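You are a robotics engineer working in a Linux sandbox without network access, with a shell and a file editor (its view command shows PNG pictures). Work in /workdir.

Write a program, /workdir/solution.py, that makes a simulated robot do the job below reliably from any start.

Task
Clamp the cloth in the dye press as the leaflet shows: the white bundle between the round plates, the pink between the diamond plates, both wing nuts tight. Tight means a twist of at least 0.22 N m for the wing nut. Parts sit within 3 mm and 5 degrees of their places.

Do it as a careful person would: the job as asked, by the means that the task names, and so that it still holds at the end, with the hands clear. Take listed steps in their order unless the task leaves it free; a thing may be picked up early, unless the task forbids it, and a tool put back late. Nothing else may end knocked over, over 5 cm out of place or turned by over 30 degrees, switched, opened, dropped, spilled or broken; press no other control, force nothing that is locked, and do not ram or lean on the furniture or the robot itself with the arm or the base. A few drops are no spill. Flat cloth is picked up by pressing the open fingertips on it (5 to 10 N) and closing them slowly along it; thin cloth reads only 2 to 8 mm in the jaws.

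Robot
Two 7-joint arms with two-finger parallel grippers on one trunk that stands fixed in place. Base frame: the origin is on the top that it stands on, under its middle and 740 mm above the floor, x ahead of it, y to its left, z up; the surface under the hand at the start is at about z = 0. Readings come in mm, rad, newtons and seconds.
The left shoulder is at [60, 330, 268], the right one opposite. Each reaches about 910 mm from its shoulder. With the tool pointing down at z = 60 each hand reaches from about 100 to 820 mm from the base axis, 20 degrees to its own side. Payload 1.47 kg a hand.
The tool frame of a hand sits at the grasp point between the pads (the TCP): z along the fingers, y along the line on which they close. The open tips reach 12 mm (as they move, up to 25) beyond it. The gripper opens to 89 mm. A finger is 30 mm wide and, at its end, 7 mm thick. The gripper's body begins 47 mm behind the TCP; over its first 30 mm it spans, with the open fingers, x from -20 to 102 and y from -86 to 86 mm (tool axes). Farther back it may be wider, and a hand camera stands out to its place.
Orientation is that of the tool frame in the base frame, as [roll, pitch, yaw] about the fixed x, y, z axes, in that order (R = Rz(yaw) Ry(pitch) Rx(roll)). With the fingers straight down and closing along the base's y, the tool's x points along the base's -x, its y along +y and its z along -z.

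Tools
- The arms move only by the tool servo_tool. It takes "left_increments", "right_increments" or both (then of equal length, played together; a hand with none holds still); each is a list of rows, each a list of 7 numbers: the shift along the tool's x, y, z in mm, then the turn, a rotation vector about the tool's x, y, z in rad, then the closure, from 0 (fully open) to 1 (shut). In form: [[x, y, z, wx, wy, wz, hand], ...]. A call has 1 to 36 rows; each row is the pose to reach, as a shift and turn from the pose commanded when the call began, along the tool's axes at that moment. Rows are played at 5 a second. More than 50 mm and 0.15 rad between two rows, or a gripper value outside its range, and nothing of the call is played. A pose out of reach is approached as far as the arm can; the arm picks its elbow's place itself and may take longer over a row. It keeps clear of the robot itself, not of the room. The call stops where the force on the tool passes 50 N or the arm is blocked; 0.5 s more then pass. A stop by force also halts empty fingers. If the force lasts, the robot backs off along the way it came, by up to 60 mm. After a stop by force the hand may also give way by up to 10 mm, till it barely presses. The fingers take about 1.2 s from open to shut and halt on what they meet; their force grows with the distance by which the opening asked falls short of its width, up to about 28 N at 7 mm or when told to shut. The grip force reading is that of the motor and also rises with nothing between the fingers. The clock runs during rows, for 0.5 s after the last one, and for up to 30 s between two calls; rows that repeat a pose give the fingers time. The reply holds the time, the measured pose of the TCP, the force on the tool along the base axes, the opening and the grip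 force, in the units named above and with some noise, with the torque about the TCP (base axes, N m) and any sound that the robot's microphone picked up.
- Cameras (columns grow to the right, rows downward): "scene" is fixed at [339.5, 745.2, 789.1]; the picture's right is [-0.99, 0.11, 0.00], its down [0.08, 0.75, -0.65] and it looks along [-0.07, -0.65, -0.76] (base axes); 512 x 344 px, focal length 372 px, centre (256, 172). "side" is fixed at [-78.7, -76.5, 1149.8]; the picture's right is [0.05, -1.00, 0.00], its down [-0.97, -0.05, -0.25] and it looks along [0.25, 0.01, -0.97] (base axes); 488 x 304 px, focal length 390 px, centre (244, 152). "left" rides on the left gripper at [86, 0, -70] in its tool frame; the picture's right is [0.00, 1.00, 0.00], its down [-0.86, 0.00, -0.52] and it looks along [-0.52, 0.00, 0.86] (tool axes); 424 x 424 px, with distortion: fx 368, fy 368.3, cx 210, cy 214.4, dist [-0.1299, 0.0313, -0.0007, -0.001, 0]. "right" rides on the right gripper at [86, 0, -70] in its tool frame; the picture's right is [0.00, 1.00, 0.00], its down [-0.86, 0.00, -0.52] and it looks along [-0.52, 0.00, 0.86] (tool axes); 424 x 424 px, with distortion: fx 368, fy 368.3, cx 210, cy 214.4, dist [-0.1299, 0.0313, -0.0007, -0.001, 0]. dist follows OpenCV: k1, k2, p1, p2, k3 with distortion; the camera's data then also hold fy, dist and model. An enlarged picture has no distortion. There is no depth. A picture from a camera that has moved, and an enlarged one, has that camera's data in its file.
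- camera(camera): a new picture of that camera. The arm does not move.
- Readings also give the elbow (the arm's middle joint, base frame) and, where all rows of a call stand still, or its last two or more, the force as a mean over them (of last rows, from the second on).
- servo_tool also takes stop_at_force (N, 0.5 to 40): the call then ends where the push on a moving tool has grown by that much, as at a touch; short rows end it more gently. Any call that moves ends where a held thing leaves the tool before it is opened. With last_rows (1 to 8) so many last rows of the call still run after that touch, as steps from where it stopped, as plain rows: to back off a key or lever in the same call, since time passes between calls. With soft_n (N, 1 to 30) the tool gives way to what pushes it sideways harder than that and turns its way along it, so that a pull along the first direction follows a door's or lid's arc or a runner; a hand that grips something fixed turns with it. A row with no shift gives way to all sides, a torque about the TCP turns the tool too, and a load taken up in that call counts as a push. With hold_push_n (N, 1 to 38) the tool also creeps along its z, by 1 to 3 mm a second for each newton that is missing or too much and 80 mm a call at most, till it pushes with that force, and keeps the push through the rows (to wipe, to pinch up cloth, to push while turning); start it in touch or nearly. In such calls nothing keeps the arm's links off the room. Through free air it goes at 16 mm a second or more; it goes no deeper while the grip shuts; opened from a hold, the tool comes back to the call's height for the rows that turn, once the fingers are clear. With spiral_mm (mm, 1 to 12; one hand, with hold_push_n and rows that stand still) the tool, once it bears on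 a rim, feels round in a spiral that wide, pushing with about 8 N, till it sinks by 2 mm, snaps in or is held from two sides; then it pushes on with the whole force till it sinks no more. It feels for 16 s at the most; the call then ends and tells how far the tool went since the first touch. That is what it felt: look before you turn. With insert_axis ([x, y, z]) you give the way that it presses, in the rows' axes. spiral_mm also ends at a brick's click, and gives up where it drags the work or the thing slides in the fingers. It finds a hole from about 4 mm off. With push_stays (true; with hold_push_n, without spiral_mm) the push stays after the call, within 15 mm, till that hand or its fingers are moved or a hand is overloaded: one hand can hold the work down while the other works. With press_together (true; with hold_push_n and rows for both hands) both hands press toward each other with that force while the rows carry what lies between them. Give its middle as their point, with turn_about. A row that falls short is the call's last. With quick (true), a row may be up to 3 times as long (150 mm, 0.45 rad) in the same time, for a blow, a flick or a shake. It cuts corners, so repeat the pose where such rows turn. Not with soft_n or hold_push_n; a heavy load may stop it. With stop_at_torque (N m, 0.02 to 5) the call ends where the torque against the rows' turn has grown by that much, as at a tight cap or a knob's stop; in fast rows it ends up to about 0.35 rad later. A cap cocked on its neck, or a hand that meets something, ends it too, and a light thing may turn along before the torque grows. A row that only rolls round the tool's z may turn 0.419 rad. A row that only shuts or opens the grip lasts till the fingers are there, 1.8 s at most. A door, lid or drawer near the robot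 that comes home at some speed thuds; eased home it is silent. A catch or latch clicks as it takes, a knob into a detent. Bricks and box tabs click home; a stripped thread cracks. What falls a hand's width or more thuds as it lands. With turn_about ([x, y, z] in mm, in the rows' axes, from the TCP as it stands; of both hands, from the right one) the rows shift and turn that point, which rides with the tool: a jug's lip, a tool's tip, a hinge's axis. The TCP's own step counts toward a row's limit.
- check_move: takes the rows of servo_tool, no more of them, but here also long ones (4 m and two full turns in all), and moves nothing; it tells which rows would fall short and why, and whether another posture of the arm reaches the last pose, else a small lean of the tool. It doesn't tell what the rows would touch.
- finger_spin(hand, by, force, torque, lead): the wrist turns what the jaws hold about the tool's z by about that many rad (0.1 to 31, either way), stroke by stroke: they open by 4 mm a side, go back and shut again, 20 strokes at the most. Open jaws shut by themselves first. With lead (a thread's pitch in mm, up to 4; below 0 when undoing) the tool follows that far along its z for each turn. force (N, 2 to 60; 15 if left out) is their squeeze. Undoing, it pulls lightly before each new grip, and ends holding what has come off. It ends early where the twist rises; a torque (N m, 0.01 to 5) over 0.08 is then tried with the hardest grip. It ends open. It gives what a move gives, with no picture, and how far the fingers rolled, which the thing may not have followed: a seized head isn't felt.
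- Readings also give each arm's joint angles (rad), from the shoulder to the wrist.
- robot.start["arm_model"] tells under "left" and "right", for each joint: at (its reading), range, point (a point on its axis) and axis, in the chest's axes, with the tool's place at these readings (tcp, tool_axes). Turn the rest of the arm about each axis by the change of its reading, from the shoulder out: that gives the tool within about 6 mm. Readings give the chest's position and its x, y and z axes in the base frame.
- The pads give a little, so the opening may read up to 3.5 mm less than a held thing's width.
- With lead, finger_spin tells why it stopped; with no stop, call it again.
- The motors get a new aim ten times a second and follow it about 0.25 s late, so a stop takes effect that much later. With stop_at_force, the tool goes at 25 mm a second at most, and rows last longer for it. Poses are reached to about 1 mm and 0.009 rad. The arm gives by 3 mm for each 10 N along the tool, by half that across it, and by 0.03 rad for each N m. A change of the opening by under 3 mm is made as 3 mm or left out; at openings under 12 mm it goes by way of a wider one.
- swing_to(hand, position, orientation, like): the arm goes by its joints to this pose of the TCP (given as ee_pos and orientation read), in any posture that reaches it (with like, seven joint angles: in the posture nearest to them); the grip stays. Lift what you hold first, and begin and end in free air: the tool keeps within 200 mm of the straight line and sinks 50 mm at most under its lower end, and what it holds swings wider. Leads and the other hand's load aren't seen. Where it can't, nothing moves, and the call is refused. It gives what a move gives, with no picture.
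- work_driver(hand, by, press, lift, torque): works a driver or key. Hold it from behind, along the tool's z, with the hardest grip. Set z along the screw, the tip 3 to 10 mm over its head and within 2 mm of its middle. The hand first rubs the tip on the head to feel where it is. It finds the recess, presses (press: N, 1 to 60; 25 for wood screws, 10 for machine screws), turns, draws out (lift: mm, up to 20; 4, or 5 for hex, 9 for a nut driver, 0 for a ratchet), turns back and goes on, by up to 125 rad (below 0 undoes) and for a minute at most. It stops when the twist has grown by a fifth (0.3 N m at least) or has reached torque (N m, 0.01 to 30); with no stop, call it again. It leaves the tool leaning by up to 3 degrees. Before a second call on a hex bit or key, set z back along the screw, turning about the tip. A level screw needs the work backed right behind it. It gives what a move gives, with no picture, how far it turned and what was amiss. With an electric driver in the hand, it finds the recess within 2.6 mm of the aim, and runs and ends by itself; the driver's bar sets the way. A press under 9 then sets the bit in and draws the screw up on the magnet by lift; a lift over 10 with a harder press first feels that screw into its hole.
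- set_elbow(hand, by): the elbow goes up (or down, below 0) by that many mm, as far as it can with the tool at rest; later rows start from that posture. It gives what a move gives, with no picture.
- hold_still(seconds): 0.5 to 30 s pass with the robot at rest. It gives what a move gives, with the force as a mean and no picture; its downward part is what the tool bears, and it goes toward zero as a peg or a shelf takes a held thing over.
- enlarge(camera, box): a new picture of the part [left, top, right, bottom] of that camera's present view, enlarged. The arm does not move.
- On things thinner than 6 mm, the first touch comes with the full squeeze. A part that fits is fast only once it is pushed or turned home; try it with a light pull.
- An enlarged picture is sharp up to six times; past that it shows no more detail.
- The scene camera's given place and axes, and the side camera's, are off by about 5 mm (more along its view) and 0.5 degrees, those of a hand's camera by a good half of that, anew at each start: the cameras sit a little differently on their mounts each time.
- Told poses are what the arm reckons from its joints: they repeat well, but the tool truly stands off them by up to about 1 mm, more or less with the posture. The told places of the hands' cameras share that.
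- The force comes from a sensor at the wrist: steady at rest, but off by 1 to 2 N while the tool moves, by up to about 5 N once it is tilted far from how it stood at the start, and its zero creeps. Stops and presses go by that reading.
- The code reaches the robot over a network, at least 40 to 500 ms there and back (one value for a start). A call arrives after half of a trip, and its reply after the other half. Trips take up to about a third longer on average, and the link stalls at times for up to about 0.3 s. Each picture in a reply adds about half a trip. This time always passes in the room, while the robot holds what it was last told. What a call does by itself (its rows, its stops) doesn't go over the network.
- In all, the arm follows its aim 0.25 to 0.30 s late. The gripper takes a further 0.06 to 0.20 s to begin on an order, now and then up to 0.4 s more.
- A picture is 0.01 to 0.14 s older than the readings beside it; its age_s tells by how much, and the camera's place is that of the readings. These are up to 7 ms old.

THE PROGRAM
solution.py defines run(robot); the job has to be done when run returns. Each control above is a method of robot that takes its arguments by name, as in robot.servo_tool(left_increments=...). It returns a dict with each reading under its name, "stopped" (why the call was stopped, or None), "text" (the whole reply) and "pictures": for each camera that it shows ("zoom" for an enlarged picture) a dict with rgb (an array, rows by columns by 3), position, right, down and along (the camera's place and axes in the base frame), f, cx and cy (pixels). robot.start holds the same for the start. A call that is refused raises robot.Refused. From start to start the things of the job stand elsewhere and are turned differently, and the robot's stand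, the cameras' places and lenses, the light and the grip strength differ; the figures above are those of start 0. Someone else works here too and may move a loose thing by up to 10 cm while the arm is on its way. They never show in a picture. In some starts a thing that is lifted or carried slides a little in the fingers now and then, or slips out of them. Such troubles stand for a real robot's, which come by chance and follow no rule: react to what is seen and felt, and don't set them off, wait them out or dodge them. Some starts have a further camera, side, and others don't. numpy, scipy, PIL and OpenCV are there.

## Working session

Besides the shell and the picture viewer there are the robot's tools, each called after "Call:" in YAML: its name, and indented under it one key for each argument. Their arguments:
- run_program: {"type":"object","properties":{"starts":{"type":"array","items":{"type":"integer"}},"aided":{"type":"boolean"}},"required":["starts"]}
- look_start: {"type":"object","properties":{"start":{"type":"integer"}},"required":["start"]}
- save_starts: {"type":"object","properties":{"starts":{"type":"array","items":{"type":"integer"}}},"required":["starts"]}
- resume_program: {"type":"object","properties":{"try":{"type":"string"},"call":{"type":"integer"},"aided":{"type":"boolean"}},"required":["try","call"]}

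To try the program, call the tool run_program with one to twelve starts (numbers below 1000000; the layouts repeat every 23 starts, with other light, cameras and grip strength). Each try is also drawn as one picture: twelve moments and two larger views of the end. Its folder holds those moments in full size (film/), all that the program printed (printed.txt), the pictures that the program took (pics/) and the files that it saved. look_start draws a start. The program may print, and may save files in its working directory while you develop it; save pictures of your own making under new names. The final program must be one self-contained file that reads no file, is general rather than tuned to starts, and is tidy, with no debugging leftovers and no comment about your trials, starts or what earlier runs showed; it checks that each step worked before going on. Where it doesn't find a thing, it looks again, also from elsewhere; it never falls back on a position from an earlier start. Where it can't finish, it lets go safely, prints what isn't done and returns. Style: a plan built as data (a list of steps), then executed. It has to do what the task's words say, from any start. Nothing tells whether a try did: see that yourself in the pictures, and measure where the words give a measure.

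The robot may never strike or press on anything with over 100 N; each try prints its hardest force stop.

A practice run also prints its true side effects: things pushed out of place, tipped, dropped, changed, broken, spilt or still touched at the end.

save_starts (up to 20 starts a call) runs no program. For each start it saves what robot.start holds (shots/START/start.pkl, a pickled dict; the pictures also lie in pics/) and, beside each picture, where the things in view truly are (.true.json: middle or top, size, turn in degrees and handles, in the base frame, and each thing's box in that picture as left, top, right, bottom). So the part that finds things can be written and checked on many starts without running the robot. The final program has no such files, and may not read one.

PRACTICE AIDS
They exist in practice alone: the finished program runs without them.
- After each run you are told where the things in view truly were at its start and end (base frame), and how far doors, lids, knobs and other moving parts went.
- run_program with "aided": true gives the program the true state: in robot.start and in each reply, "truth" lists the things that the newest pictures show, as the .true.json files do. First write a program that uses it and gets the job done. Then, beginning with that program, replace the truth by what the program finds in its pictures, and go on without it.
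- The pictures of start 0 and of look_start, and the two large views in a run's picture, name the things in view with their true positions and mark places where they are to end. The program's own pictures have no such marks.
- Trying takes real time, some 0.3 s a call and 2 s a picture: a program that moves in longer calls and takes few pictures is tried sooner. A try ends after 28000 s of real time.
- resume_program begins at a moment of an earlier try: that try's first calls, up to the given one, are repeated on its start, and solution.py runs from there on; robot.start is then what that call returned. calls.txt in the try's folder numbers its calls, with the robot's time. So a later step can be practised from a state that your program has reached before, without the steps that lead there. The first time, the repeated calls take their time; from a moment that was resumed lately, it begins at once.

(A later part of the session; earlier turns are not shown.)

```bash
cd /workdir; cat src/e_job.py | head -520
```

```text
# ----------------------------------------------------------------------------------------- the job

@dataclass(frozen=True)
class Step:
    title: str
    action: str
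    kind: Kind = None
    level: float = 0.0      # height of the part's underside once it sits in the press
    stud: int = 0           # -1 or 1 for a part that goes on one stud
    torque: float = 0.0

    @property
    def seat(self):
        return flat_pose(self.stud * STUD_OFFSET, 0, PI * (self.stud < 0), self.level)


PLAN = [
    Step("look over the table", "survey"),
    Step("find the press and room to work round it", "prepare_press"),
    Step("first round plate", "fit_part", ROUND, 11),
    Step("white bundle", "fit_part", WHITE, 20),
    Step("centre the white bundle", "straighten", WHITE, 20),
    Step("second round plate", "fit_part", ROUND, 38),
    Step("first diamond plate", "fit_part", DIAMOND, 47),
    Step("see that the white bundle has stayed", "straighten", WHITE, 20),
    Step("pink bundle", "fit_part", PINK, 56),
    Step("centre the pink bundle", "straighten", PINK, 56),
    Step("second diamond plate", "fit_part", DIAMOND, 74),
    Step("clamp bar", "fit_part", BAR, 83),
    Step("see that the pink bundle has stayed", "straighten", PINK, 56),
    Step("first washer", "fit_part", WASHER, 95, -1),
    Step("second washer", "fit_part", WASHER, 95, 1),
    Step("put on the first wing nut", "fit_part", NUT, THREAD_START, -1),
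    Step("put on the second wing nut", "fit_part", NUT, THREAD_START, 1),
    Step("run the first wing nut down", "screw", NUT, NUT_SEAT, -1),
    Step("run the second wing nut down", "screw", NUT, NUT_SEAT, 1, SNUG_TORQUE),
    Step("tighten the first wing nut", "screw", NUT, NUT_SEAT, -1, TIGHT_TORQUE),
    Step("tighten the second wing nut", "screw", NUT, NUT_SEAT, 1, TIGHT_TORQUE),
    Step("leave the press where it stood", "return_press"),
    Step("move the hands clear", "park"),
]
FITTING = {(step.kind, step.stud): step for step in PLAN if step.action == "fit_part"}

SURVEY_POSES = [(330, 440, 400, 0.8), (400, 520, 400, PI), (420, 150, 400, PI), (240, 110, 200, PI), (270, 150, 400, 0.0)]
SEARCH_POSES = [(330, 330, 330, PI), (330, 0, 330, 2.2), (170, 90, 330, 1.9), (200, 600, 330, -1.9),
                (400, 380, 330, -1.2)]
PARKING_POSE = (200, 680, 330, PI)
NUDGES = [(1, 0, 0), (-1, 0, 0), (0, 0.5, 0.0075), (0, -0.5, -0.0075), (0, 1, 0), (0, -1, 0), (0, 0.3, -0.012),
          (0, -0.3, 0.012)]     # ahead, to the left and in yaw: each moves a plate's holes by up to 1 mm
SPIN_OPENING = 52.0
NUT_GRIP = tip_reach(NUT.width) + 3.5      # height of the TCP over the underside of a nut that it turns
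STUD_GRIP = STUD_TOP - 28
AWKWARD = 0.95          # cost of working at the press above which it is slid to a better place
NEAR_HOME = 45.0
MOST_TURNS = 9
ATTEMPTS = 8


def on_side_of(arm, x, y, z, yaw):
    return np.array([x, arm.outward * y, z, arm.outward * yaw, 0.0])


def around(points, radius):
    return (np.reshape(points, (-1, 1, 3)) + box_points(*[(-radius, radius)] * 3)).reshape(-1, 3)


def cheapest(options):
    """The options of finite cost, cheapest first and without their costs."""
    return [option[1:] for option in sorted((o for o in options if o[0] < np.inf), key=lambda o: o[0])]


class Job:
    def __init__(self, robot):
        self.robot = robot
        self.arms = [Arm(robot, side) for side in SHOULDERS]
        self.arms[0].other, self.arms[1].other = self.arms[::-1]
        self.working = None
        self.done = set()
        self.mishaps = []       # places where something went wrong, until that has been looked into
        self.spots_tried = []   # places where the part that is being fetched has been put down
        self.table = Table()

    # Getting about

    def use(self, arm):
        """Make this the arm that works, and park the other one."""
        if self.working not in (None, arm):
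            self.park()
        self.working = arm

    def park(self, step=None):
        self.travel(self.working, on_side_of(self.working, *PARKING_POSE))

    def way(self, arm, start, goal):
        """A route that passes over everything on the table."""
        if self.table.press is None:
            return arm.route(start, goal, 330.0)
        relief = self.table.relief()
        for level in np.arange(TRAVEL_HEIGHT, 400, 30):
            poses = arm.route(start, goal, level)
            across = [p for p in poses if min(distance(p, start), distance(p, goal)) > 1 or p[2] >= level]
            if all(relief.clear(arm, moved(pose, up=-6), arm.gap, arm.held) for pose in across):
                break
        return poses

    def travel(self, arm, goal):
        poses = self.way(arm, arm.pose, goal)
        if not arm.can_follow(poses):
            middle = arm.unwound(on_side_of(arm, 350, 250, 330, PI))
            detour = self.way(arm, arm.pose, middle) + self.way(arm, middle, goal)
            if not arm.can_follow(detour):
                raise Trouble(f"the {arm.side} arm finds no way")
            poses = detour
        arm.follow(poses)

    def can_visit(self, arm, *visits):
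        """Whether the arm can go through each list of poses in turn, coming back to its first pose."""
        legs, here = [], arm.pose
        for first, *rest in visits:
            legs.append(self.way(arm, here, first))
            here = legs[-1][-1]
            legs += [[moved(pose, yaw=here[3] - first[3])] for pose in rest + rest[-2::-1] + [first]]
        return arm.can_follow(*legs)

    def cost(self, arm, poses, gap, relief):
        """How awkward these poses are for the arm; infinite if one is out of reach or meets something."""
        strain = max(arm.strain(pose) for pose in poses)
        if strain == np.inf or not all(relief.clear(arm, pose, gap) for pose in poses):
            return np.inf
        return strain

    def go_and_see(self, arm, points, lowest=200.0, yaw=None):
        """Bring the hand to a place from which its camera sees all these points, with about the given yaw."""
        lens, here, middle, relief = arm.lens, arm.pose, points.mean(0), self.table.relief()
        blind = lens.hull(finger_points(arm.gap, 1)) | lens.hull(finger_points(arm.gap, -1))
        if arm.held:
            blind |= lens.silhouette(arm.held.kind.shape, arm.held.pose)
        blind = cv2.dilate(blind, disc(8), borderValue=1)
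        options = []
        first = here[3] if yaw is None else yaw
        for turned, z, left, slope in product(np.arange(-7, 9) * PI / 8, lowest + np.arange(0, 161, 40),
                                              (0, -60, 60, -110, 110), (0.25, 0.37, 0.5)):
            pose = moved(np.array([*middle[:2], z, first + turned, 0.0]), left=left,
                         ahead=CAMERA_PLACE[0] - slope * (z - CAMERA_PLACE[2] - middle[2]))
            pixels = lens.project(apply(np.linalg.inv(hand_frame(pose)), points))
            if not sample(blind, pixels[None], outside=1).any():
                effort = z / 100 + abs(left) / 100 + self.cost(arm, [moved(pose, up=-10)], arm.gap, relief)
                if yaw is None:
                    options.append((effort + abs(arm.unwound(pose)[3] - here[3]) + distance(pose, here) / 300, pose))
                else:
                    options.append((effort + 3 * abs(turned) - slope, pose))
        for pose, in cheapest(options)[:40:4]:
            poses = self.way(arm, here, pose)
            if arm.can_follow(poses):
                return arm.follow(poses)
        raise Trouble("no place to look from")

    # Finding things

    def wanted(self):
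        """How many of each kind are still to go onto the press."""
        kinds = [step.kind for step in PLAN if step.action == "fit_part" and step not in self.table.stacked]
        return {kind: kinds.count(kind) for kind in kinds}

    def missing(self):
        """The kinds of which fewer are known to lie about than are wanted."""
        return [kind for kind, count in self.wanted().items() if len(self.table.of_kind(kind)) < count]

    def keep_likeliest(self):
        best_first = sorted(self.table.loose, key=lambda thing: -thing.score)
        self.table.loose = [thing for kind, count in self.wanted().items()
                            for thing in [thing for thing in best_first if thing.kind is kind][:count]]

    def fixed_views(self):
        for name in ("scene", "side"):
            if name in self.robot.start["pictures"]:
                picture = self.robot.camera(camera=name)["pictures"][name]
                yield View(picture, Camera(camera_frame(picture)))

    def tour(self, poses):
        """Views from these poses by the one arm, and from their mirror images by the other."""
        for arm in sorted(self.arms, key=lambda arm: arm is not self.working):
            self.use(arm)
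            for pose in poses:
                route = self.way(arm, arm.pose, on_side_of(arm, *pose))
                if arm.can_follow(route):
                    arm.follow(route)
                    yield arm.look()

    def survey(self, step):
        table = self.table
        for arm in sorted(self.arms, key=lambda arm: -arm.outward * arm.pose[1]):
            arm.follow(arm.route(arm.pose, on_side_of(arm, *SURVEY_POSES[0]), 400.0))
        views = list(self.tour(SURVEY_POSES))
        bases = ([base for view in views for base in detect(view, BASE)]
                 or [base for view in self.tour(SEARCH_POSES) for base in detect(view, BASE)])
        for t in bases: log('seen base', np.round(t.middle, 1), round(t.score, 2))  #D
        if not bases:
            raise Trouble("the press is not to be seen")
        table.press = table.home = max(bases, key=lambda thing: thing.score).pose
        for view in views:
            table.note_bare(view)
            table.note_parts(view, self.wanted(), trust=0.95)
        table.leaflet = find_leaflet(table.chart, table.bare)
        self.keep_likeliest()
        log('SURVEY', [(t.kind.name, np.round(t.middle).tolist(), round(t.score, 2)) for t in table.loose]); cv2.imwrite('relief.png', (np.sqrt(table.relief().heights) * 13).clip(0, 255).astype(np.uint8)); pickle.dump((table.bare, table.leaflet), open('table.pkl', 'wb'))  #D

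    def look_round(self, place):
        """Look from several sides for missing parts, which may lie in any way near this place."""
        table, arm, views = self.table, self.working, []
        arm.opening = max(arm.opening, SPIN_OPENING)
        points = np.r_[place[:2], 0] + box_points((-55, 55), (-55, 55), (0, 0))
        yaws = heading(table.press) + np.arange(4) * PI / 2
        for yaw in sorted(yaws, key=lambda yaw: arm.wrist(np.array([*place[:2], 250, yaw, 0]))[1]):
            self.go_and_see(arm, points, 250.0, yaw)
            views.append(arm.look())
        relief = table.relief()
        for kind in self.missing():
            pickle.dump(dict(views=[v.n for v in views], kind=kind.name, known=[(t.kind.name, t.pose) for t in table.things()], place=place, heights=relief.heights), open('hunt%03d.pkl' % views[0].n, 'wb'))  #D
            thing = Hunt(views, kind, table.things()).find(place, relief.height_at)
            if thing:
                table.loose.append(thing)

    def search(self, kind):
        """Look all over the table for the missing parts of this kind."""
        for views, trust in ((self.tour(SURVEY_POSES[::-1]), 0.95), (self.tour(SEARCH_POSES), 0.95),
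                             (self.fixed_views(), 0.8)):
            for view in views:
                self.table.note_parts(view, [kind], trust)
                if kind not in self.missing():
                    return

    def seen_stud(self, view, side):
        """The tip of a stud, by its own edges or by the nut that sits on it, or None."""
        table = self.table
        nut = set(self.wanted()) <= {NUT} and self.seen_on_press(view, FITTING[NUT, side])
        if nut:
            return apply(table.press, [*nut.middle[:2], STUD_TOP])
        return find_stud(view, table.studs()[(side + 1) // 2], 6.0)

    def fix_press(self, view):
        """Set the press's pose by the tips of both studs; False if the view doesn't show them."""
        tips = [self.seen_stud(view, side) for side in (-1, 1)]
        if any(tip is None for tip in tips) or abs(distance(*tips) - 2 * STUD_OFFSET) > 1.5:
            return False
        (x, y, _), (dx, dy, _) = np.mean(tips, axis=0), tips[1] - tips[0]
        self.table.press = flat_pose(x, y, np.arctan2(dy, dx))
        log('PRESS', self.working.side, round(x, 2), round(y, 2), round(np.degrees(np.arctan2(dy, dx)), 2), round(distance(*tips), 2))  #D
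        return True

    def look_for_base(self, arm, height):
        table = self.table
        self.go_and_see(arm, table.studs(0.0), height)
        view = arm.look()
        if arm.held:
            view.hide(view.silhouette(arm.held.kind.shape, arm.frame @ arm.held.pose))
        if bases := detect(view, BASE):
            pose = max(bases, key=lambda thing: thing.score).pose
            table.press = pose @ turn("z", PI * (pose[:3, 0] @ table.press[:3, 0] < 0))

    def measure_press(self, arm):
        """Bring the press's pose up to date, and give the view that showed it.

        A change is believed only if the outline of the base, or a second view, bears it out.
        """
        table = self.table
        earlier = [table.press]
        for turned, height in ((0.0, 300.0), (0.6, 380.0), (-1.2, 340.0), (-0.6, None)):
            self.go_and_see(arm, around(table.studs(), 7), yaw=arm.pose[3] + turned if turned else None)
            view = arm.look(np.vstack([around(table.studs(), 16), table.studs(40.0)]))
            outline, support = fit([view], BASE, table.press, search=12.0)
            found = self.fix_press(view)
            if not found and support > 0.5:
                table.press = outline
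                found = self.fix_press(view)
            if found:
                if any(max(map(distance, table.studs(), studs_of(pose))) < 2.2 for pose in [outline, *earlier]):
                    return view
                log('UNCONFIRMED')  #D
                earlier.append(table.press)
            elif height:
                self.look_for_base(arm, height)
        raise Trouble("the studs of the press are not to be seen")

    # Room round the press

    def sweeps(self, stud, relief):
        """Ways to turn a nut on this stud: the cost, the arm, the yaw to start at and the stroke."""
        yaws, options = np.arange(0, 2 * PI, PI / 12), []
        for arm in self.arms:
            poses = [np.array([*stud[:2], NUT_SEAT + NUT_GRIP, yaw, 0.0]) for yaw in yaws]
            costs = [self.cost(arm, [pose, at_height(pose, TRAVEL_HEIGHT)], SPIN_OPENING, relief) for pose in poses]
            for first, count in product(range(len(yaws)), (12, 6)):
                wind, stroke = arm.wrist(poses[first])[1], count * PI / 12
                if wind - stroke > -PI:
                    effort = abs(wind - stroke / 2) / 5 + 3 * (stroke < PI) + 0.2 * (arm is not self.working)
                    options.append((effort + max(costs[first - k] for k in range(count + 1)), arm, yaws[first], stroke))
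        return options

    def awkwardness(self, press, relief):
        """How hard it is to work at the press if it stands like this."""
        if relief.room_at(studs_of(press)).min() < NUT.length / 2 + 12:
            return np.inf
        plate = Thing(ROUND, press @ shift(z=BASE_TOP))
        stacking = min(self.grip_cost(arm, plate, Grip(yaw, ahead=BETWEEN_STUDS), relief)
                       for arm, yaw in product(self.arms, grip_yaws(plate)))
        return max(stacking, *(min(cost for cost, *_ in self.sweeps(stud, relief)) for stud in studs_of(press)))

    def tows(self, relief, present):
        """Ways to pull the press to a better place: the stud to take, the poses on the way and the parts in it."""
        table, options = self.table, []
        for index, angle, length in product((0, 1), np.radians(np.arange(-45, 46, 15)), (25, 40, 60, 80, 100, 120)):
            path = towed(table.press, index, angle, length)
            if min(relief.room_at(Thing(BASE, pose).points).min() for pose in path[4:]) < 4:
                continue
            cost = max(self.awkwardness(pose, relief) for pose in path[-2:])
            if cost < min(present, 9) - 0.25:
                ends = [studs_of(pose, STUD_GRIP)[index] for pose in (path[0], path[-1])]
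                ways = [[np.r_[end, yaw, 0.0] for end in ends] for yaw in np.arange(0, 2 * PI, PI / 6)]
                in_way = [thing for thing in table.loose if any(covers(pose, thing) for pose in path[1:])]
                effort = length / 100 + 0.6 * (length > NEAR_HOME) + abs(angle) / 2 + 0.4 * len(in_way)
                effort += min(max(map(arm.strain, way)) for arm, way in product(self.arms, ways))
                options.append((cost + 2 * (cost > AWKWARD) + effort, ways, path, in_way))
        return cheapest(options)

    def prepare_press(self, step):
        """Measure the press, and slide it if it stands too near something to work there."""
        table = self.table
        for _ in range(8):
            self.use(min(self.arms, key=lambda arm: abs(distance(arm.shoulder, table.press[:3, 3]) - 420)
                         + 100 * (arm is not self.working)))
            self.measure_press(self.working)
            table.kept_free = []
            relief = table.relief(without=table.loose, press=False)
            present = self.awkwardness(table.press, relief)
            log('AWKWARD', round(present, 2))  #D
            for ways, path, in_way in self.tows(relief, present)[:12:2] if present > AWKWARD else ():
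                if hold := self.sliding_hold(ways, STUD):
                    break
            else:
                return
            log('TOW', np.round(studs_of(path[-1])).tolist(), [t.kind.name for t in in_way])  #D
            if in_way:
                table.kept_free = path
                self.relay(in_way[:1])
            else:
                self.slide(hold, STUD)
        raise Trouble("there is no room to work round the press")

    def sliding_hold(self, ways, kind):
        """An arm, and the poses of one of the ways, by which it can take a part of this kind and slide it; or None."""
        relief = self.table.relief(press=False)
        options = [(self.cost(arm, [start, end, at_height(start, TRAVEL_HEIGHT)], kind.width + 20, relief)
                    + abs(arm.wrist(start)[1]) / 10 + 0.3 * (arm is not self.working), arm, start, end)
                   for arm, (start, end) in product(self.arms, ways)]
        for arm, start, end in cheapest(options):
            self.use(arm)
            if self.can_visit(arm, [at_height(start, TRAVEL_HEIGHT), start, end]):
                return arm, start, end
        return None

    def slide(self, hold, kind):
        if hold is None:
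            raise Trouble(f"neither hand gets at the {kind.name}")
        arm, start, end = hold
        arm.opening = kind.width + 20
        self.travel(arm, at_height(start, TRAVEL_HEIGHT))
        if arm.feel(start, 4.0, 5.0):
            raise Trouble(f"the fingers met something above the {kind.name}")
        if not kind.holes:
            arm.trim(start)
        arm.set_jaws(kind.width - 9)
        if abs(arm.gap - kind.width) > 5:
            raise Trouble(f"the fingers missed the {kind.name}")
        arm.feel(arm.pose + end - start, 25.0, 4.0)
        self.let_go(arm)
        self.withdraw(arm)

    def return_press(self, step):
        """Slide the press back if it has come far from where it stood."""
        table = self.table
        for _ in range(3):
            back = np.r_[table.home[:3, 3] - table.press[:3, 3], wrap(heading(table.home) - heading(table.press)), 0.0]
            excess = max(np.hypot(*back[:2]) / NEAR_HOME, abs(back[3]) / 0.45)
            if excess < 1:
                return
            bar = Thing(BAR, table.press @ FITTING[BAR, 0].seat)
            starts = [Grip(yaw, rise=1.5).pose(bar) for yaw in grip_yaws(bar)]
            self.slide(self.sliding_hold([(start, start + back * (1 - 0.85 / excess)) for start in starts], BAR), BAR)
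            self.measure_press(self.working)
        raise Trouble("the press does not slide back")

    # Taking a part

    def seatings(self, arm, step, in_hand, relief):
        """The poses of the hand that put a part, held like this, in its place; best first, with their costs."""
        options = []
        for yaw in np.arange(0, 2 * PI, PI / 8 if step.kind.pivot else PI):
            pose = hand_pose(self.table.press @ step.seat @ turn("z", yaw) @ np.linalg.inv(in_hand))
            cost = self.cost(arm, [pose, at_height(pose, TRAVEL_HEIGHT)], step.kind.width + 12, relief)
            options.append((cost + abs(arm.wrist(pose)[1]) / 10, pose))
        return sorted((option for option in options if option[0] < np.inf), key=lambda option: option[0])

    def seats_by_arm(self, step):
        """For each arm that can put this step's part in its place: the poses for that, with their costs."""
        model = Thing(step.kind, np.eye(4))
        in_hand = np.linalg.inv(hand_frame(fitting_grips(model)[0].pose(model)))
        relief = self.table.relief(press=False)
        return {arm: seats for arm in self.arms if (seats := self.seatings(arm, step, in_hand, relief))}

    def grip_cost(self, arm, thing, grip, relief, spare=0.0):
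        far, near, pose = approach_to(grip.pose(thing))
        awkward = 2 * abs(grip.tilt) + abs(grip.ahead) / 60 + grip.rise / 5 + abs(arm.wrist(far)[1]) / 10
        awkward += 2 * abs(thing.pose[2, grip.by]) * (thing.kind is not WASHER)
        return awkward + self.cost(arm, [pose, near, (near + far) / 2, far], grip.opening(thing) + spare, relief)

    def handy_places(self, arm, held, tilt, relief, fitters=()):
        """Poses of the hand that set a held part down in the open, where one of the fitters can go on with it."""
        spots = box_points((180, 460), (-480, 480), (0, 0), 20)
        spots = spots[relief.room_at(spots) > held.kind.width / 2 + 12]
        costs = np.linalg.norm(spots - self.table.press[:3, 3], axis=1) / 6 - np.minimum(relief.room_at(spots), 80)
        costs += abs(np.linalg.norm(spots[:, :2] - arm.shoulder[:2], axis=1) - 350) / 4
        costs += sum(80 * (np.linalg.norm(spots - spot, axis=1) < 60) for spot in self.spots_tried)
        gap = min(np.ptp(held.points[:, 1]) + 13, FULL_GAP)
        for spot in spots[np.argsort(costs)][:200]:
            options = []
            for yaw in np.arange(0, 2 * PI, PI / 6):
                hanging = Thing(held.kind, hand_frame([0, 0, 0, yaw, tilt]) @ held.pose)
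                pose = np.array([*(spot - hanging.middle)[:2], -hanging.points[:, 2].min(), yaw, tilt])
                after = Thing(held.kind, hand_frame(pose) @ held.pose).settled()
                if relief.room_at(after.points).min() < 12:
                    continue
                cost = self.cost(arm, approach_to(moved(pose, up=2)), gap, relief)
                if cost < 1.3:
                    takers = product(fitters or self.arms, fitting_grips(after)[::3 if after.kind is WASHER else 1])
                    cost += min(self.grip_cost(taker, after, grip, relief, 8.0) - 2 * abs(grip.tilt)
                                for taker, grip in [*takers, *product(self.arms, righting_grips(after))])
                if cost < 1.3:
                    options.append((cost + abs(arm.wrist(pose)[1]) / 5, pose))
            yield from (pose for pose, in cheapest(options)[:1])

    def ranked_grips(self, things, grips, arm_costs):
        """Ways to take one of the things, best first: the arm, the thing and the grip."""
        options = []
        for thing in things:
            relief = self.table.relief(without=[thing])
            doubt = 3 * (1 - thing.score) + distance(thing.middle, self.table.press[:3, 3]) / 500
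            options += [(doubt + cost + 0.3 * (arm is not self.working) + self.grip_cost(arm, thing, grip, relief),
                         arm, thing, grip) for grip in grips(thing) for arm, cost in arm_costs.items()]
        return cheapest(options)

    def direct_grip(self, things, fitters):
        """An arm, a thing and a grip with which it can go straight onto the press, or None.

        An arm that turns out not to get to the press is taken off the fitters.
        """
        for arm, thing, grip in self.ranked_grips(things, fitting_grips, {arm: fitters[arm][0][0] for arm in fitters}):
            if arm in fitters:
                self.use(arm)
                if not any(self.can_visit(arm, approach_to(seat)) for _, seat in fitters[arm]):
                    del fitters[arm]
                elif self.can_visit(arm, approach_to(grip.pose(thing))):
                    return arm, thing, grip
        return None

    def relay(self, things, fitters=()):
        """Move one of the things to an open place where it is handier, and stand it up if it lies on its side."""
        either = dict.fromkeys(self.arms, 0.0)
        for arm, thing, grip in (self.ranked_grips(things, righting_grips, either)
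                                 + self.ranked_grips(things, levelling_grips, either)
                                 + self.ranked_grips(things, shifting_grips, either)[:20]):
            pose = grip.pose(thing)
            self.use(arm)
            if not self.can_visit(arm, approach_to(pose)):
                continue
            held = Thing(thing.kind, np.linalg.inv(hand_frame(pose)) @ thing.pose)
            places = self.handy_places(arm, held, grip.tilt - grip.tip_back, self.table.relief(without=[thing]), fitters)
            for place in islice(places, 0, 9, 3):
                if self.can_visit(arm, approach_to(pose), approach_to(place)):
                    if self.pick(arm, thing, grip):
                        self.set_down(arm, place)
                    return arm.untwist()
        if not any(map(self.drag, things)):
            for thing in things:
                self.table.forget(thing)
            raise Trouble(f"the {things[0].kind.name} is out of reach")

    def pulls(self, thing, relief):
        """Shifts that would bring a part to where it can be gripped, best first."""
        options = []
        for angle, length in product(np.arange(0, 2 * PI, PI / 6), (40, 85)):
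            pull = length * turn("z", angle)[:3, 0]
            rooms = [relief.room_at(thing.points + share * pull).min() for share in (0.3, 0.5, 0.75, 1.0)]
            after = Thing(thing.kind, shift(*pull) @ thing.pose)
            cost = min((self.grip_cost(arm, after, grip, relief, 8.0)
                        for arm, grip in product(self.arms, shifting_grips(after)[::3])), default=0.0)
            options.append((min(cost, 4) + 2 * rooms.count(0) - min(rooms[-1], 60) / 60, np.r_[pull, 0, 0]))
        return [pull for pull, in cheapest(options)]

    def touches(self, thing, pull, relief):
        """Ways to pull a part with the shut fingertips, pressed on it or held behind it; best first.

        Each is an arm, its pose just above the touch, and by how much it rises from the touch.
        """
        kind, way, options, full_relief = thing.kind, pull[:3] / np.linalg.norm(pull), [], self.table.relief()
        vain_tries = sum(distance(spot, thing.middle) < 10 for spot in self.spots_tried)
        rather_press = (vain_tries + bool(kind.pivot)) % 2
        for along in (0.0,) if kind.pivot else (-0.38, 0.0, 0.38):
            spot = apply(thing.pose, [along * kind.length, 0, kind.height / 2]) * [1, 1, 0]
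            near = thing.points[np.linalg.norm(thing.points[:, :2] - spot[:2], axis=1) < kind.width * 0.6]
            on_top, behind = spot + [0, 0, near[:, 2].max()], spot + way * (((near - spot) @ way).min() - 22)
            for (tips, rise, dislike), arm, yaw, tilt in product(((on_top, -1.2, 1), (behind, 2.0, 2 * rather_press)),
                                                                 self.arms, np.arange(0, 2 * PI, PI / 6), (0, 0.45, 0.8)):
                start = with_tips_at(np.array([*tips + [0, 0, 4], yaw, tilt]), 0.0)
                cost = self.cost(arm, approach_to(start), 0.0, full_relief)
                if cost < np.inf:
                    cost = max(cost, self.cost(arm, [start + pull / 2] + approach_to(start + pull), 0.0, relief))
                    cost += 2 * dislike + abs(along) + tilt + max(170 - distance(start, arm.shoulder), 0) / 30
                    options.append((cost, arm, start, rise))
        return cheapest(options)
```

```bash
cd /workdir; sed -n 520,950p src/e_job.py
```

```text
        return cheapest(options)

    def drag(self, thing):
        """Draw out a part that no grip gets at. False if no hand can."""
        relief = self.table.relief(without=[thing])
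        ways = ((pull, *touch) for pull in self.pulls(thing, relief) for touch in self.touches(thing, pull, relief)[:8:2])
        for pull, arm, start, rise in islice(ways, 32):
            self.use(arm)
            if self.can_visit(arm, approach_to(start) + approach_to(start + pull)[::-1]):
                log('DRAG', arm.side, thing.kind.name, np.round(start, 2), np.round(pull), rise)  #D
                far, near, _ = approach_to(start)
                arm.opening = 0.0
                self.travel(arm, far)
                self.table.forget(thing)
                self.spots_tried.append(thing.middle)
                if not (arm.feel(near, 4.0, 5.0) or arm.feel(start, 4.0, 5.0)) and arm.feel(moved(start, up=-9), 3.0, 1.2):
                    arm.feel(moved(arm.pose, up=rise) + pull, 14.0, 4.0)
                self.withdraw(arm)
                arm.untwist()
                self.look_round(thing.middle + pull[:3])
                return True
        return False

    def recognise(self, view, thing):
        """Bring a part's pose up to date from a view; False if it is no longer there."""
        pose, support = fit([view], thing.kind, thing.pose, search=4.0)
        filled, _ = likeness(view, thing.kind, pose)
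        log('recognise', thing.kind.name, np.round(pose[:3, 3], 2), np.round(pose[:3, 3] - thing.pose[:3, 3], 2), round(np.degrees(heading(pose)), 1), round(support, 2), round(filled, 2)); draw(view, thing.kind.name, apply(pose, thing.kind.shape.points))  #D
        if support + filled < 1.25:
            return False
        thing.pose = pose
        return True

    def close_in(self, arm, thing, grip):
        """Look at a part from afar and from near. Gives it as it is seen, or None if a new choice is needed."""
        table, kind = self.table, thing.kind

        def unchanged(other):
            return (other.kind is kind and distance(other.middle, thing.middle) < 12 and other.on_mat
                    and other.pose[:3, 2] @ thing.pose[:3, 2] > 0.95
                    and abs(wrap(grip.pose(other)[3] - grip.pose(thing)[3])) < 0.3)

        view = arm.look()
        seen = [other for other in table.note_parts(view, self.wanted())
                if other.kind is kind and distance(other.middle, thing.middle) < 12]
        if seen and not unchanged(seen[0]):
            return None
        if seen or self.recognise(view, thing):
            thing = (seen or [thing])[0]
            table.forget(thing)
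            arm.move(approach_to(grip.pose(thing))[1], 35.0)
            if self.recognise(arm.look(around(thing.middle, 22) if kind.pivot else None), thing):
                return thing
        if kind in self.missing():
            self.look_round(thing.middle)
        for found in filter(unchanged, table.loose):
            self.travel(arm, approach_to(grip.pose(found))[0])
            table.forget(found)
            return found
        return None

    def pick(self, arm, thing, grip):
        """Take a part. False if it turns out to lie elsewhere or otherwise."""
        kind = thing.kind
        log('PICK', arm.side, kind.name, np.round(thing.middle), grip)  #D
        arm.opening = grip.opening(thing)
        self.travel(arm, approach_to(grip.pose(thing))[0])
        self.table.forget(thing)
        if thing.on_mat:
            thing = self.close_in(arm, thing, grip)
            if thing is None:
                return False
            arm.move(backed_off(grip.pose(thing), 26))
        far, near, pose = approach_to(grip.pose(thing))
        if arm.feel(pose, 5.0, 5.0) and arm.frame[2, 3] > pose[2] + 3:
            raise Trouble(f"the fingers met something above the {kind.name}")
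        if kind is NUT and grip.tip_back:
            arm.feel(moved(arm.pose, up=-4), 1.5, 0.5)      # a wing tip may lie right on the mat
        arm.set_jaws(grip.width(thing) - 10 if thing.upright and not kind.pivot else 0.0)
        arm.rest()
        log('gripped', arm.gap, round(grip.width(thing), 1), arm.reading('finger_force'), arm.reading('ft_force'))  #D
        if not max(arm.opening + 2, (grip.width(thing) - 6) * thing.on_mat) < arm.gap < grip.width(thing) + 8:
            raise Trouble(f"the fingers missed the {kind.name}")
        arm.held = Thing(kind, np.linalg.inv(arm.frame) @ thing.pose)
        arm.held.pose[1, 3] -= arm.held.middle[1]
        if thing.on_mat:
            arm.move(near, 13.0)
            arm.move(far, 30.0)
            return True
        if grip.tip_back:
            arm.feel(levelled(arm.pose, arm.held), 8.0, 2.0)
        if arm.feel(moved(approach_to(arm.pose)[0], up=max(pose[2] - 90, 0) + 20), 8.0, 5.0):
            arm.held = None
            raise Trouble(f"the {kind.name} is caught")
        return True

    def withdraw(self, arm):
        """Draw the hand straight back to where it can travel, or failing that, to where it came down from."""
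        far, near, here = approach_to(arm.pose)
        if here[2] < TRAVEL_HEIGHT - 1 and arm.play(between(here, near, 13.0) + between(near, far, 35.0)):
            if arm.feel(arm.aloft, 8.0, 5.0):
                raise Trouble(f"the {arm.side} hand is caught")

    def let_go(self, arm):
        arm.held = None
        arm.set_jaws(max(arm.gap + 12, arm.opening) if arm.gap > arm.opening + 2 else arm.opening)

    def set_down(self, arm, place):
        log('SETDOWN', np.round(place, 2))  #D
        far, near, _ = approach_to(place)
        self.travel(arm, far)
        arm.move(moved(place, up=near[2] - place[2]), 30.0)
        if not (arm.feel(moved(place, up=4), 3.0, 5.0) or arm.feel(moved(place, up=-6), 2.5, 1.2)):
            arm.feel(moved(place, up=-60), 2.5, 2.0)
        thing = Thing(arm.held.kind, arm.frame @ arm.held.pose)
        self.table.loose.append(thing.settled())
        self.spots_tried.append(thing.middle)
        self.let_go(arm)
        if not thing.kind.pivot and abs(thing.pose[2, 1]) > 0.8:
            self.tip_over(arm, thing)
        self.withdraw(arm)

    def tip_over(self, arm, thing):
        """Nudge a part that stands on its edge between the open fingers, so that it lies down."""
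        arm.move(at_height(arm.pose, max(arm.pose[2], 0.75 * thing.kind.width + tip_reach(arm.gap))))
        arm.feel(moved(arm.pose, left=arm.gap / 2 + thing.kind.height + 4), 6.0)

    def fetch(self, step):
        """Get this step's part into a hand that can put it in its place. Gives the arm."""
        self.spots_tried = []
        for _ in range(12):
            self.keep_likeliest()
            if not self.table.of_kind(step.kind):
                self.search(step.kind)
            things, fitters = self.table.of_kind(step.kind), self.seats_by_arm(step)
            if not things:
                raise Trouble(f"no {step.kind.name} is to be seen")
            choice = self.direct_grip(things, fitters)
            if not fitters:
                raise Trouble("neither arm gets to the press")
            if choice is None:
                self.relay(things, fitters)
            elif self.pick(*choice):
                return choice[0]
        raise Trouble(f"the {step.kind.name} could not be taken")

    # Putting a part on the press

    def sight(self, arm, step):
        """From just beside the part's place, see how it sits in the fingers and where the nearest stud is."""
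        table, kind = self.table, step.kind
        relief = table.relief(press=False)
        seatings = self.seatings(arm, step, arm.held.pose, relief)
        asides = [(36, 0), (30, -25), (30, 25)] if kind.pivot else [(0, -36), (0, 36)]
        options = [(3 * cost + self.cost(arm, [pose], arm.gap, relief) + distance(pose, arm.pose) / 500, pose, seat)
                   for cost, seat in seatings
                   for pose in (moved(at_height(seat, TRAVEL_HEIGHT), *aside) for aside in asides)]
        for pose, seat in cheapest(options):
            if self.can_visit(arm, [pose, at_height(seat, TRAVEL_HEIGHT), seat]):
                break
        else:
            raise Trouble(f"the {kind.name} can't be brought to the press like this")
        self.travel(arm, pose)
        camera = apply(arm.frame, CAMERA_PLACE)
        stud = table.studs()[(step.stud + 1) // 2] if step.stud else min(table.studs(), key=lambda s: distance(s, camera))
        close_up = np.vstack([around(stud, 14), around(apply(arm.frame, arm.held.middle), 20)])
        view = arm.look(close_up if kind.pivot else None)
        frame = view.carrier
        along = 0.01 if kind.pivot else 5.0
        pose, _ = fit([view], kind, frame @ arm.held.pose, (along, 2, 5, 0, 0, 0.1), 8.0, frame[:3, :3])
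        pose, support = fit([view], kind, pose, (along, 2, 5, 0, 0.01 * along, 0.1), 3.0, frame[:3, :3])
        _h = np.linalg.inv(frame) @ pose; log('INHAND', kind.name, np.round(_h[:3, 3], 2), 'change', np.round(_h[:3, 3] - arm.held.pose[:3, 3], 2), np.round(Rotation.from_matrix(_h[:3, :3] @ arm.held.pose[:3, :3].T).as_rotvec(), 3), round(support, 2), np.round(likeness(view, kind, pose), 2)); draw(view, 'held', apply(pose, kind.shape.points))  #D
        if support < 0.4:
            raise Trouble(f"the {kind.name} does not sit in the fingers as it should")
        arm.held.pose = np.linalg.inv(frame) @ (centred_on_hole(view, kind, pose) if kind.holes == 2 else pose)
        if arm.held.pose[2, 3] - kind.height > tip_reach(arm.gap) - 3:
            raise Trouble(f"the {kind.name} has nearly slid out of the fingers")
        tip = find_stud(view, stud, 4.0)
        if tip is None or distance(tip, stud) > 2.5:
            return None
        table.press = shift(*(tip - stud)) @ table.press
        yaws = np.arange(0, 2 * PI, PI / 8 if kind.pivot else PI)
        poses = [hand_pose(table.press @ step.seat @ turn("z", yaw) @ np.linalg.inv(arm.held.pose)) for yaw in yaws]
        return min(poses, key=lambda pose: abs(wrap(pose[3] - arm.pose[3])))

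    def lower(self, arm, step, seat):
        """Lower the held part to its place, nudging it where it catches on a stud; False if it doesn't get there."""
        kind = step.kind
        entry = seat[2] + (STUD_TOP - step.level if kind.holes else 8)
        arm.move(at_height(seat, arm.pose[2]), 15.0)
        arm.move(at_height(seat, entry + 4), 10.0 if kind.holes else 25.0)
        arm.trim(at_height(seat, entry + 4))

        def sink():
            line = arm.pose
            for z, pace in ((entry - 6, 1.2), (seat[2] + 4, 5.0), (seat[2] - 5, 1.2)):
                if z < arm.pose[2] - 1 and arm.feel(at_height(line, z), 4.0, pace):
                    break
            log('LOWER', step.title, 'left', round(arm.frame[2, 3] - seat[2], 2), 'entry', round(arm.frame[2, 3] - entry, 2))  #D
            return at_height(line, arm.frame[2, 3])

        caught = sink()
        if kind.pivot and caught[2] > entry - 3:
            arm.feel_round()
            caught = sink()
        enough = entry - 3 if kind.pivot else seat[2] + 3
        nudges = list(NUDGES) if kind.holes == 2 else []
        while caught[2] > enough and nudges:
            ahead, left, yaw = np.multiply(nudges.pop(0), 1.5 if caught[2] > entry - 3 else 0.9)
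            log('NUDGE', ahead, left, yaw)  #D
            arm.follow([moved(arm.pose, up=1.5), moved(caught, ahead, left, 1.5, yaw)])
            if (reached := sink())[2] < max(caught[2] - 3, enough):
                caught, nudges = reached, list(NUDGES)
        if caught[2] > enough:
            log('NOT IN', round(arm.frame[2, 3] - entry, 2))  #D
            arm.move(moved(caught, up=2))
            arm.move(at_height(caught, TRAVEL_HEIGHT), 8.0)
        return caught[2] <= enough

    def place(self, arm, step):
        for _ in range(4):
            seat = self.sight(arm, step)
            if seat is not None and self.lower(arm, step, seat):
                self.let_go(arm)
                return self.withdraw(arm)
            self.measure_press(arm)
        raise Trouble(f"the {step.kind.name} does not go onto the press")

    def seen_on_press(self, view, step):
        """The step's part as it is seen at its level on the press, with a pose relative to the press, or None."""
        kind, press, best = step.kind, self.table.press, None
        if kind is WASHER:
            return Thing(kind, step.seat) if washer_shows(view, press @ step.seat) else None
        seat = self.table.stacked[step].pose if step in self.table.stacked else step.seat
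        for yaw in np.arange(0, PI, PI / 12 if kind is NUT else PI):
            pose, support = fit([view], kind, press @ seat @ turn("z", yaw), search=3 if kind.holes else 6)
            if kind is WHITE:
                pose = centred_on_edges(view, kind, pose, 5.0)
            core = (view.silhouette(kind.shape, pose) > 0) & (view.hidden == 0)
            score = support + view.colours[kind.colour][core].sum() / max(core.sum(), 1)
            if best is None or score > best.score:
                best = Thing(kind, np.linalg.inv(press) @ pose, score)
        _o = np.linalg.inv(step.seat) @ best.pose; log('INPLACE', step.title, np.round(_o[:3, 3], 2), round(np.degrees(wrap(heading(_o), PI)), 1), round(best.score, 2)); draw(view, 'placed', apply(press, best.points))  #D
        return best if best.score > (0.7 if kind is NUT else 1.2) else None

    def sits_well(self, part, step):
        """Whether a part is in its place; a bundle only has to be near enough to be straightened there."""
        near = distance(part.middle, step.seat[:3, 3]) < (3.0 if step.kind.holes else 6.0)
        return near and (step.kind.holes == 1 or abs(wrap(heading(part.pose), PI)) < (0.045 if step.kind.holes else 0.15))

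    def inspect(self, step):
        """Look whether the step's part sits in its place, and bring the stack up to date."""
        table = self.table
        table.stacked.pop(step, None)
        self.done -= set(PLAN[PLAN.index(step):]) - set(table.stacked)
        part = self.seen_on_press(self.measure_press(self.working), step)
        if part and self.sits_well(part, step):
            table.stacked[step] = part
            self.done.add(step)
        elif part and not step.kind.holes:
            table.loose.append(Thing(step.kind, table.press @ part.pose))
        return step in self.done

    def fit_part(self, step):
        for thing in [thing for thing in self.table.loose if not thing.on_mat and not fitting_grips(thing)]:
            self.relay([thing])
        if step in self.table.stacked and self.inspect(step):
            return
        self.place(self.fetch(step), step)
        if not self.inspect(step):
            raise Trouble(f"the {step.kind.name} does not sit in its place")

    def straighten(self, step):
        """Look whether a bundle lies squarely in its place, and set it right between the fingers if it doesn't."""
        table, fitted = self.table, FITTING[step.kind, 0]
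        cover = [part for other, part in table.stacked.items() if other.level > step.level]
        for allowed in (1.4, 1.6, 1.9, 2.4):
            if cover:
                view = self.measure_press(self.working)
                margin = disc(2 * view.pixels_per_mm(table.press[:3, 3]))
                for part in cover:
                    view.hide(cv2.dilate(view.silhouette(part.kind.shape, table.press @ part.pose), margin))
                table.stacked[fitted] = self.seen_on_press(view, fitted) or table.stacked[fitted]
            elif not self.inspect(fitted):
                raise Trouble(f"the {step.kind.name} does not sit in its place")
            pose = table.stacked[fitted].pose
            lengthwise = 0.0 if cover else pose[0, 3]
            if max(np.hypot(lengthwise, pose[1, 3]), 40 * abs(wrap(heading(pose), PI))) < allowed + 0.3 * bool(cover):
                return
            bundle = Thing(step.kind, table.press @ fitted.seat)
            error = np.r_[lengthwise * table.press[:3, 0], 0, 0]
            ends = [Grip(yaw, ahead=BETWEEN_STUDS).pose(bundle) - error / 2 for yaw in grip_yaws(bundle)]
            log('STRAIGHTEN', np.round(pose[:2, 3], 2))  #D
            self.slide(self.sliding_hold([(end + error, end) for end in ends], step.kind), step.kind)
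            table.stacked[fitted].pose = shift(pose[0, 3] - lengthwise) @ fitted.seat
        raise Trouble(f"the {step.kind.name} does not lie squarely")

    # Tightening

    def reach_nut(self, side):
        """Bring the open fingers round a wing nut. Gives the nut, the pose where strokes begin, and their length."""
        table, fitted = self.table, FITTING[NUT, side]
        stud = apply(table.press, fitted.seat[:3, 3])
        for arm, yaw, stroke in cheapest(self.sweeps(stud, table.relief(press=False))):
            self.use(arm)
            high = np.array([*stud[:2], TRAVEL_HEIGHT, yaw, 0.0])
            low = at_height(high, NUT_SEAT + NUT_GRIP)
            if self.can_visit(arm, [high, low, moved(low, yaw=-stroke / 2), moved(low, yaw=-stroke)]):
                break
        else:
            raise Trouble("neither hand can turn the wing nut")
        arm.opening = SPIN_OPENING
        nut = self.seen_on_press(self.measure_press(arm), fitted)
        if nut is None:
            del table.stacked[fitted]
            self.done -= {step for step in PLAN if step.kind is NUT and step.stud == side}
            raise Trouble("the wing nut is not on its stud")
        table.stacked[fitted] = nut
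        start = arm.unwound(np.array([*apply(table.press @ nut.pose, [0, 0, NUT_GRIP]), yaw, 0.0]))
        first = moved(start, yaw=-((start[3] - heading(table.press @ nut.pose)) % stroke))
        self.travel(arm, at_height(first, TRAVEL_HEIGHT))
        if arm.feel(first, 4.0, 5.0):
            raise Trouble("the fingers met something above the wing nut")
        arm.trim(first)
        start[:2] = arm.pose[:2]
        return nut, start, stroke

    def turn_nut(self, arm, nut, last_yaw, torque):
        """Turn the nut until the hand has this yaw, gently once it bears. True if it takes the torque before that."""
        idle = arm.reading("moment")[2]
        arm.set_jaws(0.0)
        if not NUT.width - 4 < arm.gap < NUT.length + 3:
            raise Trouble("the fingers missed the wing nut")
        pose, shares, reached = moved(arm.pose, up=-0.9), [0.0], False
        free = nut.pose[2, 3] - THREAD_PITCH * (pose[3] - last_yaw) / (2 * PI) > NUT_SEAT
        angle = PI if free else 0.025
        while not reached and pose[3] > last_yaw + 0.01 and len(shares) < 60:
            goal = moved(pose, yaw=-min(angle, pose[3] - last_yaw))
            stop = arm.play([pose] + between(pose, goal, 1.0, max(angle / 11, 0.03)), stop_at_torque=TIGHT_TORQUE)
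            turned, pose = arm.pose[3] - pose[3], arm.pose
            nut.pose = nut.pose @ flat_pose(0, 0, turned, THREAD_PITCH * turned / (2 * PI))
            nut.pose[2, 3] = max(nut.pose[2, 3], NUT_SEAT - 0.5)
            twist = 0.85 * TIGHT_TORQUE if stop else arm.reading("moment")[2] - idle
            shares.append(twist / torque)
            reached = not stop and any(min(shares[-count:]) > share for count, share in ((1, 1.5), (2, 1.2), (7, 0.84)))
            angle = min(3 * angle, np.interp(twist, (0.08, 0.15, 0.25, 0.4), (0.7, 0.2, 0.05, 0.012)))
            angle = 0.025 if stop else angle
            log('TORQUE', round(nut.pose[2, 3], 2), round(pose[3], 2), round(twist, 2), arm.reading('ft_force'), arm.gap, bool(stop), extra(arm.reply))  #D
        arm.set_jaws(SPIN_OPENING)
        return reached

    def screw(self, step):
        """Turn a wing nut stroke by stroke: down to its washer, or until it takes the torque if the step names one."""
        nut, start, stroke = self.reach_nut(step.stud)
        arm = self.working
        for _ in range(round(MOST_TURNS * 2 * PI / stroke)):
            reached = self.turn_nut(arm, nut, start[3] - stroke, step.torque or SNUG_TORQUE)
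            if reached and nut.pose[2, 3] > step.level + 2.5:
                raise Trouble("the wing nut binds before it is down")
            if reached or not step.torque and nut.pose[2, 3] < step.level + 0.5:
                return self.withdraw(arm)
            arm.follow(between(arm.pose, at_height(start, arm.pose[2]), 1.0, 0.4)
                       + [at_height(start, nut.pose[2, 3] + NUT_GRIP)])
        raise Trouble("the wing nut does not get tight")

    # Running the plan

    def free_the_hand(self):
        """Put down what the working hand holds, and draw it back."""
        arm = self.working
        if not arm.held:
            self.let_go(arm)
        self.withdraw(arm)
        arm.untwist(in_any_case=len(self.mishaps) > 1)
        if arm.held:
            for place in islice(self.handy_places(arm, arm.held, arm.pose[4], self.table.relief()), 0, 30, 3):
                if self.can_visit(arm, approach_to(place)):
                    return self.set_down(arm, place)
            raise Trouble(f"there is no place to put the {arm.held.kind.name} down")

    def take_stock(self, step):
        """After a mishap, find what is missing. A bundle on top of the stack has to be checked again."""
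        self.free_the_hand()
        if step.action == "fit_part" and step not in self.table.stacked:
            with suppress(Trouble):     # a fallen part may hide the studs
                self.inspect(step)
        if step.action == "fit_part" and step not in self.done:
            self.done -= {PLAN[PLAN.index(top) + 1] for top in list(self.table.stacked)[-1:] if not top.kind.holes}
            visited = []
            for place in self.mishaps[::-1] + [self.table.press[:3, 3]]:
                if self.missing() and all(distance(place, other) > 90 for other in visited):
                    self.look_round(place)
                    visited.append(place)
        self.mishaps = []

    def carry_out(self, plan):
        """Do the steps in their order, trying each several times. Gives the steps that are left undone."""
        failures = dict.fromkeys(plan, 0)
        while (left := [step for step in plan if step not in self.done]) and failures[left[0]] < ATTEMPTS:
            step = left[0]
            try:
                log('STEP', step.title, len(self.mishaps), max(a.reply['clock'] for a in self.arms), round(time.process_time()), time.strftime('%X')); checkpoint(self)  #D
                if self.mishaps:
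                    self.take_stock(step)
                else:
                    getattr(self, step.action)(step)
                    self.done.add(step)
            except (Trouble, self.robot.Refused) as trouble:
                log('TROUBLE', trouble)  #D
                print(f"{step.title}: {trouble}")
                failures[step] += 1
                if self.working:
                    self.mishaps.append(self.working.frame[:3, 3])
        return left

    def give_up(self):
        for action in (self.free_the_hand, self.park) if self.working else ():
            try:
                action()
            except (Trouble, self.robot.Refused) as trouble:
                print(f"giving up: {trouble}")


def run(robot):
    job = Job(robot)
    left = job.carry_out(PLAN)
    if left:
        job.give_up()
        print("Not done: " + "; ".join(step.title for step in left))
```

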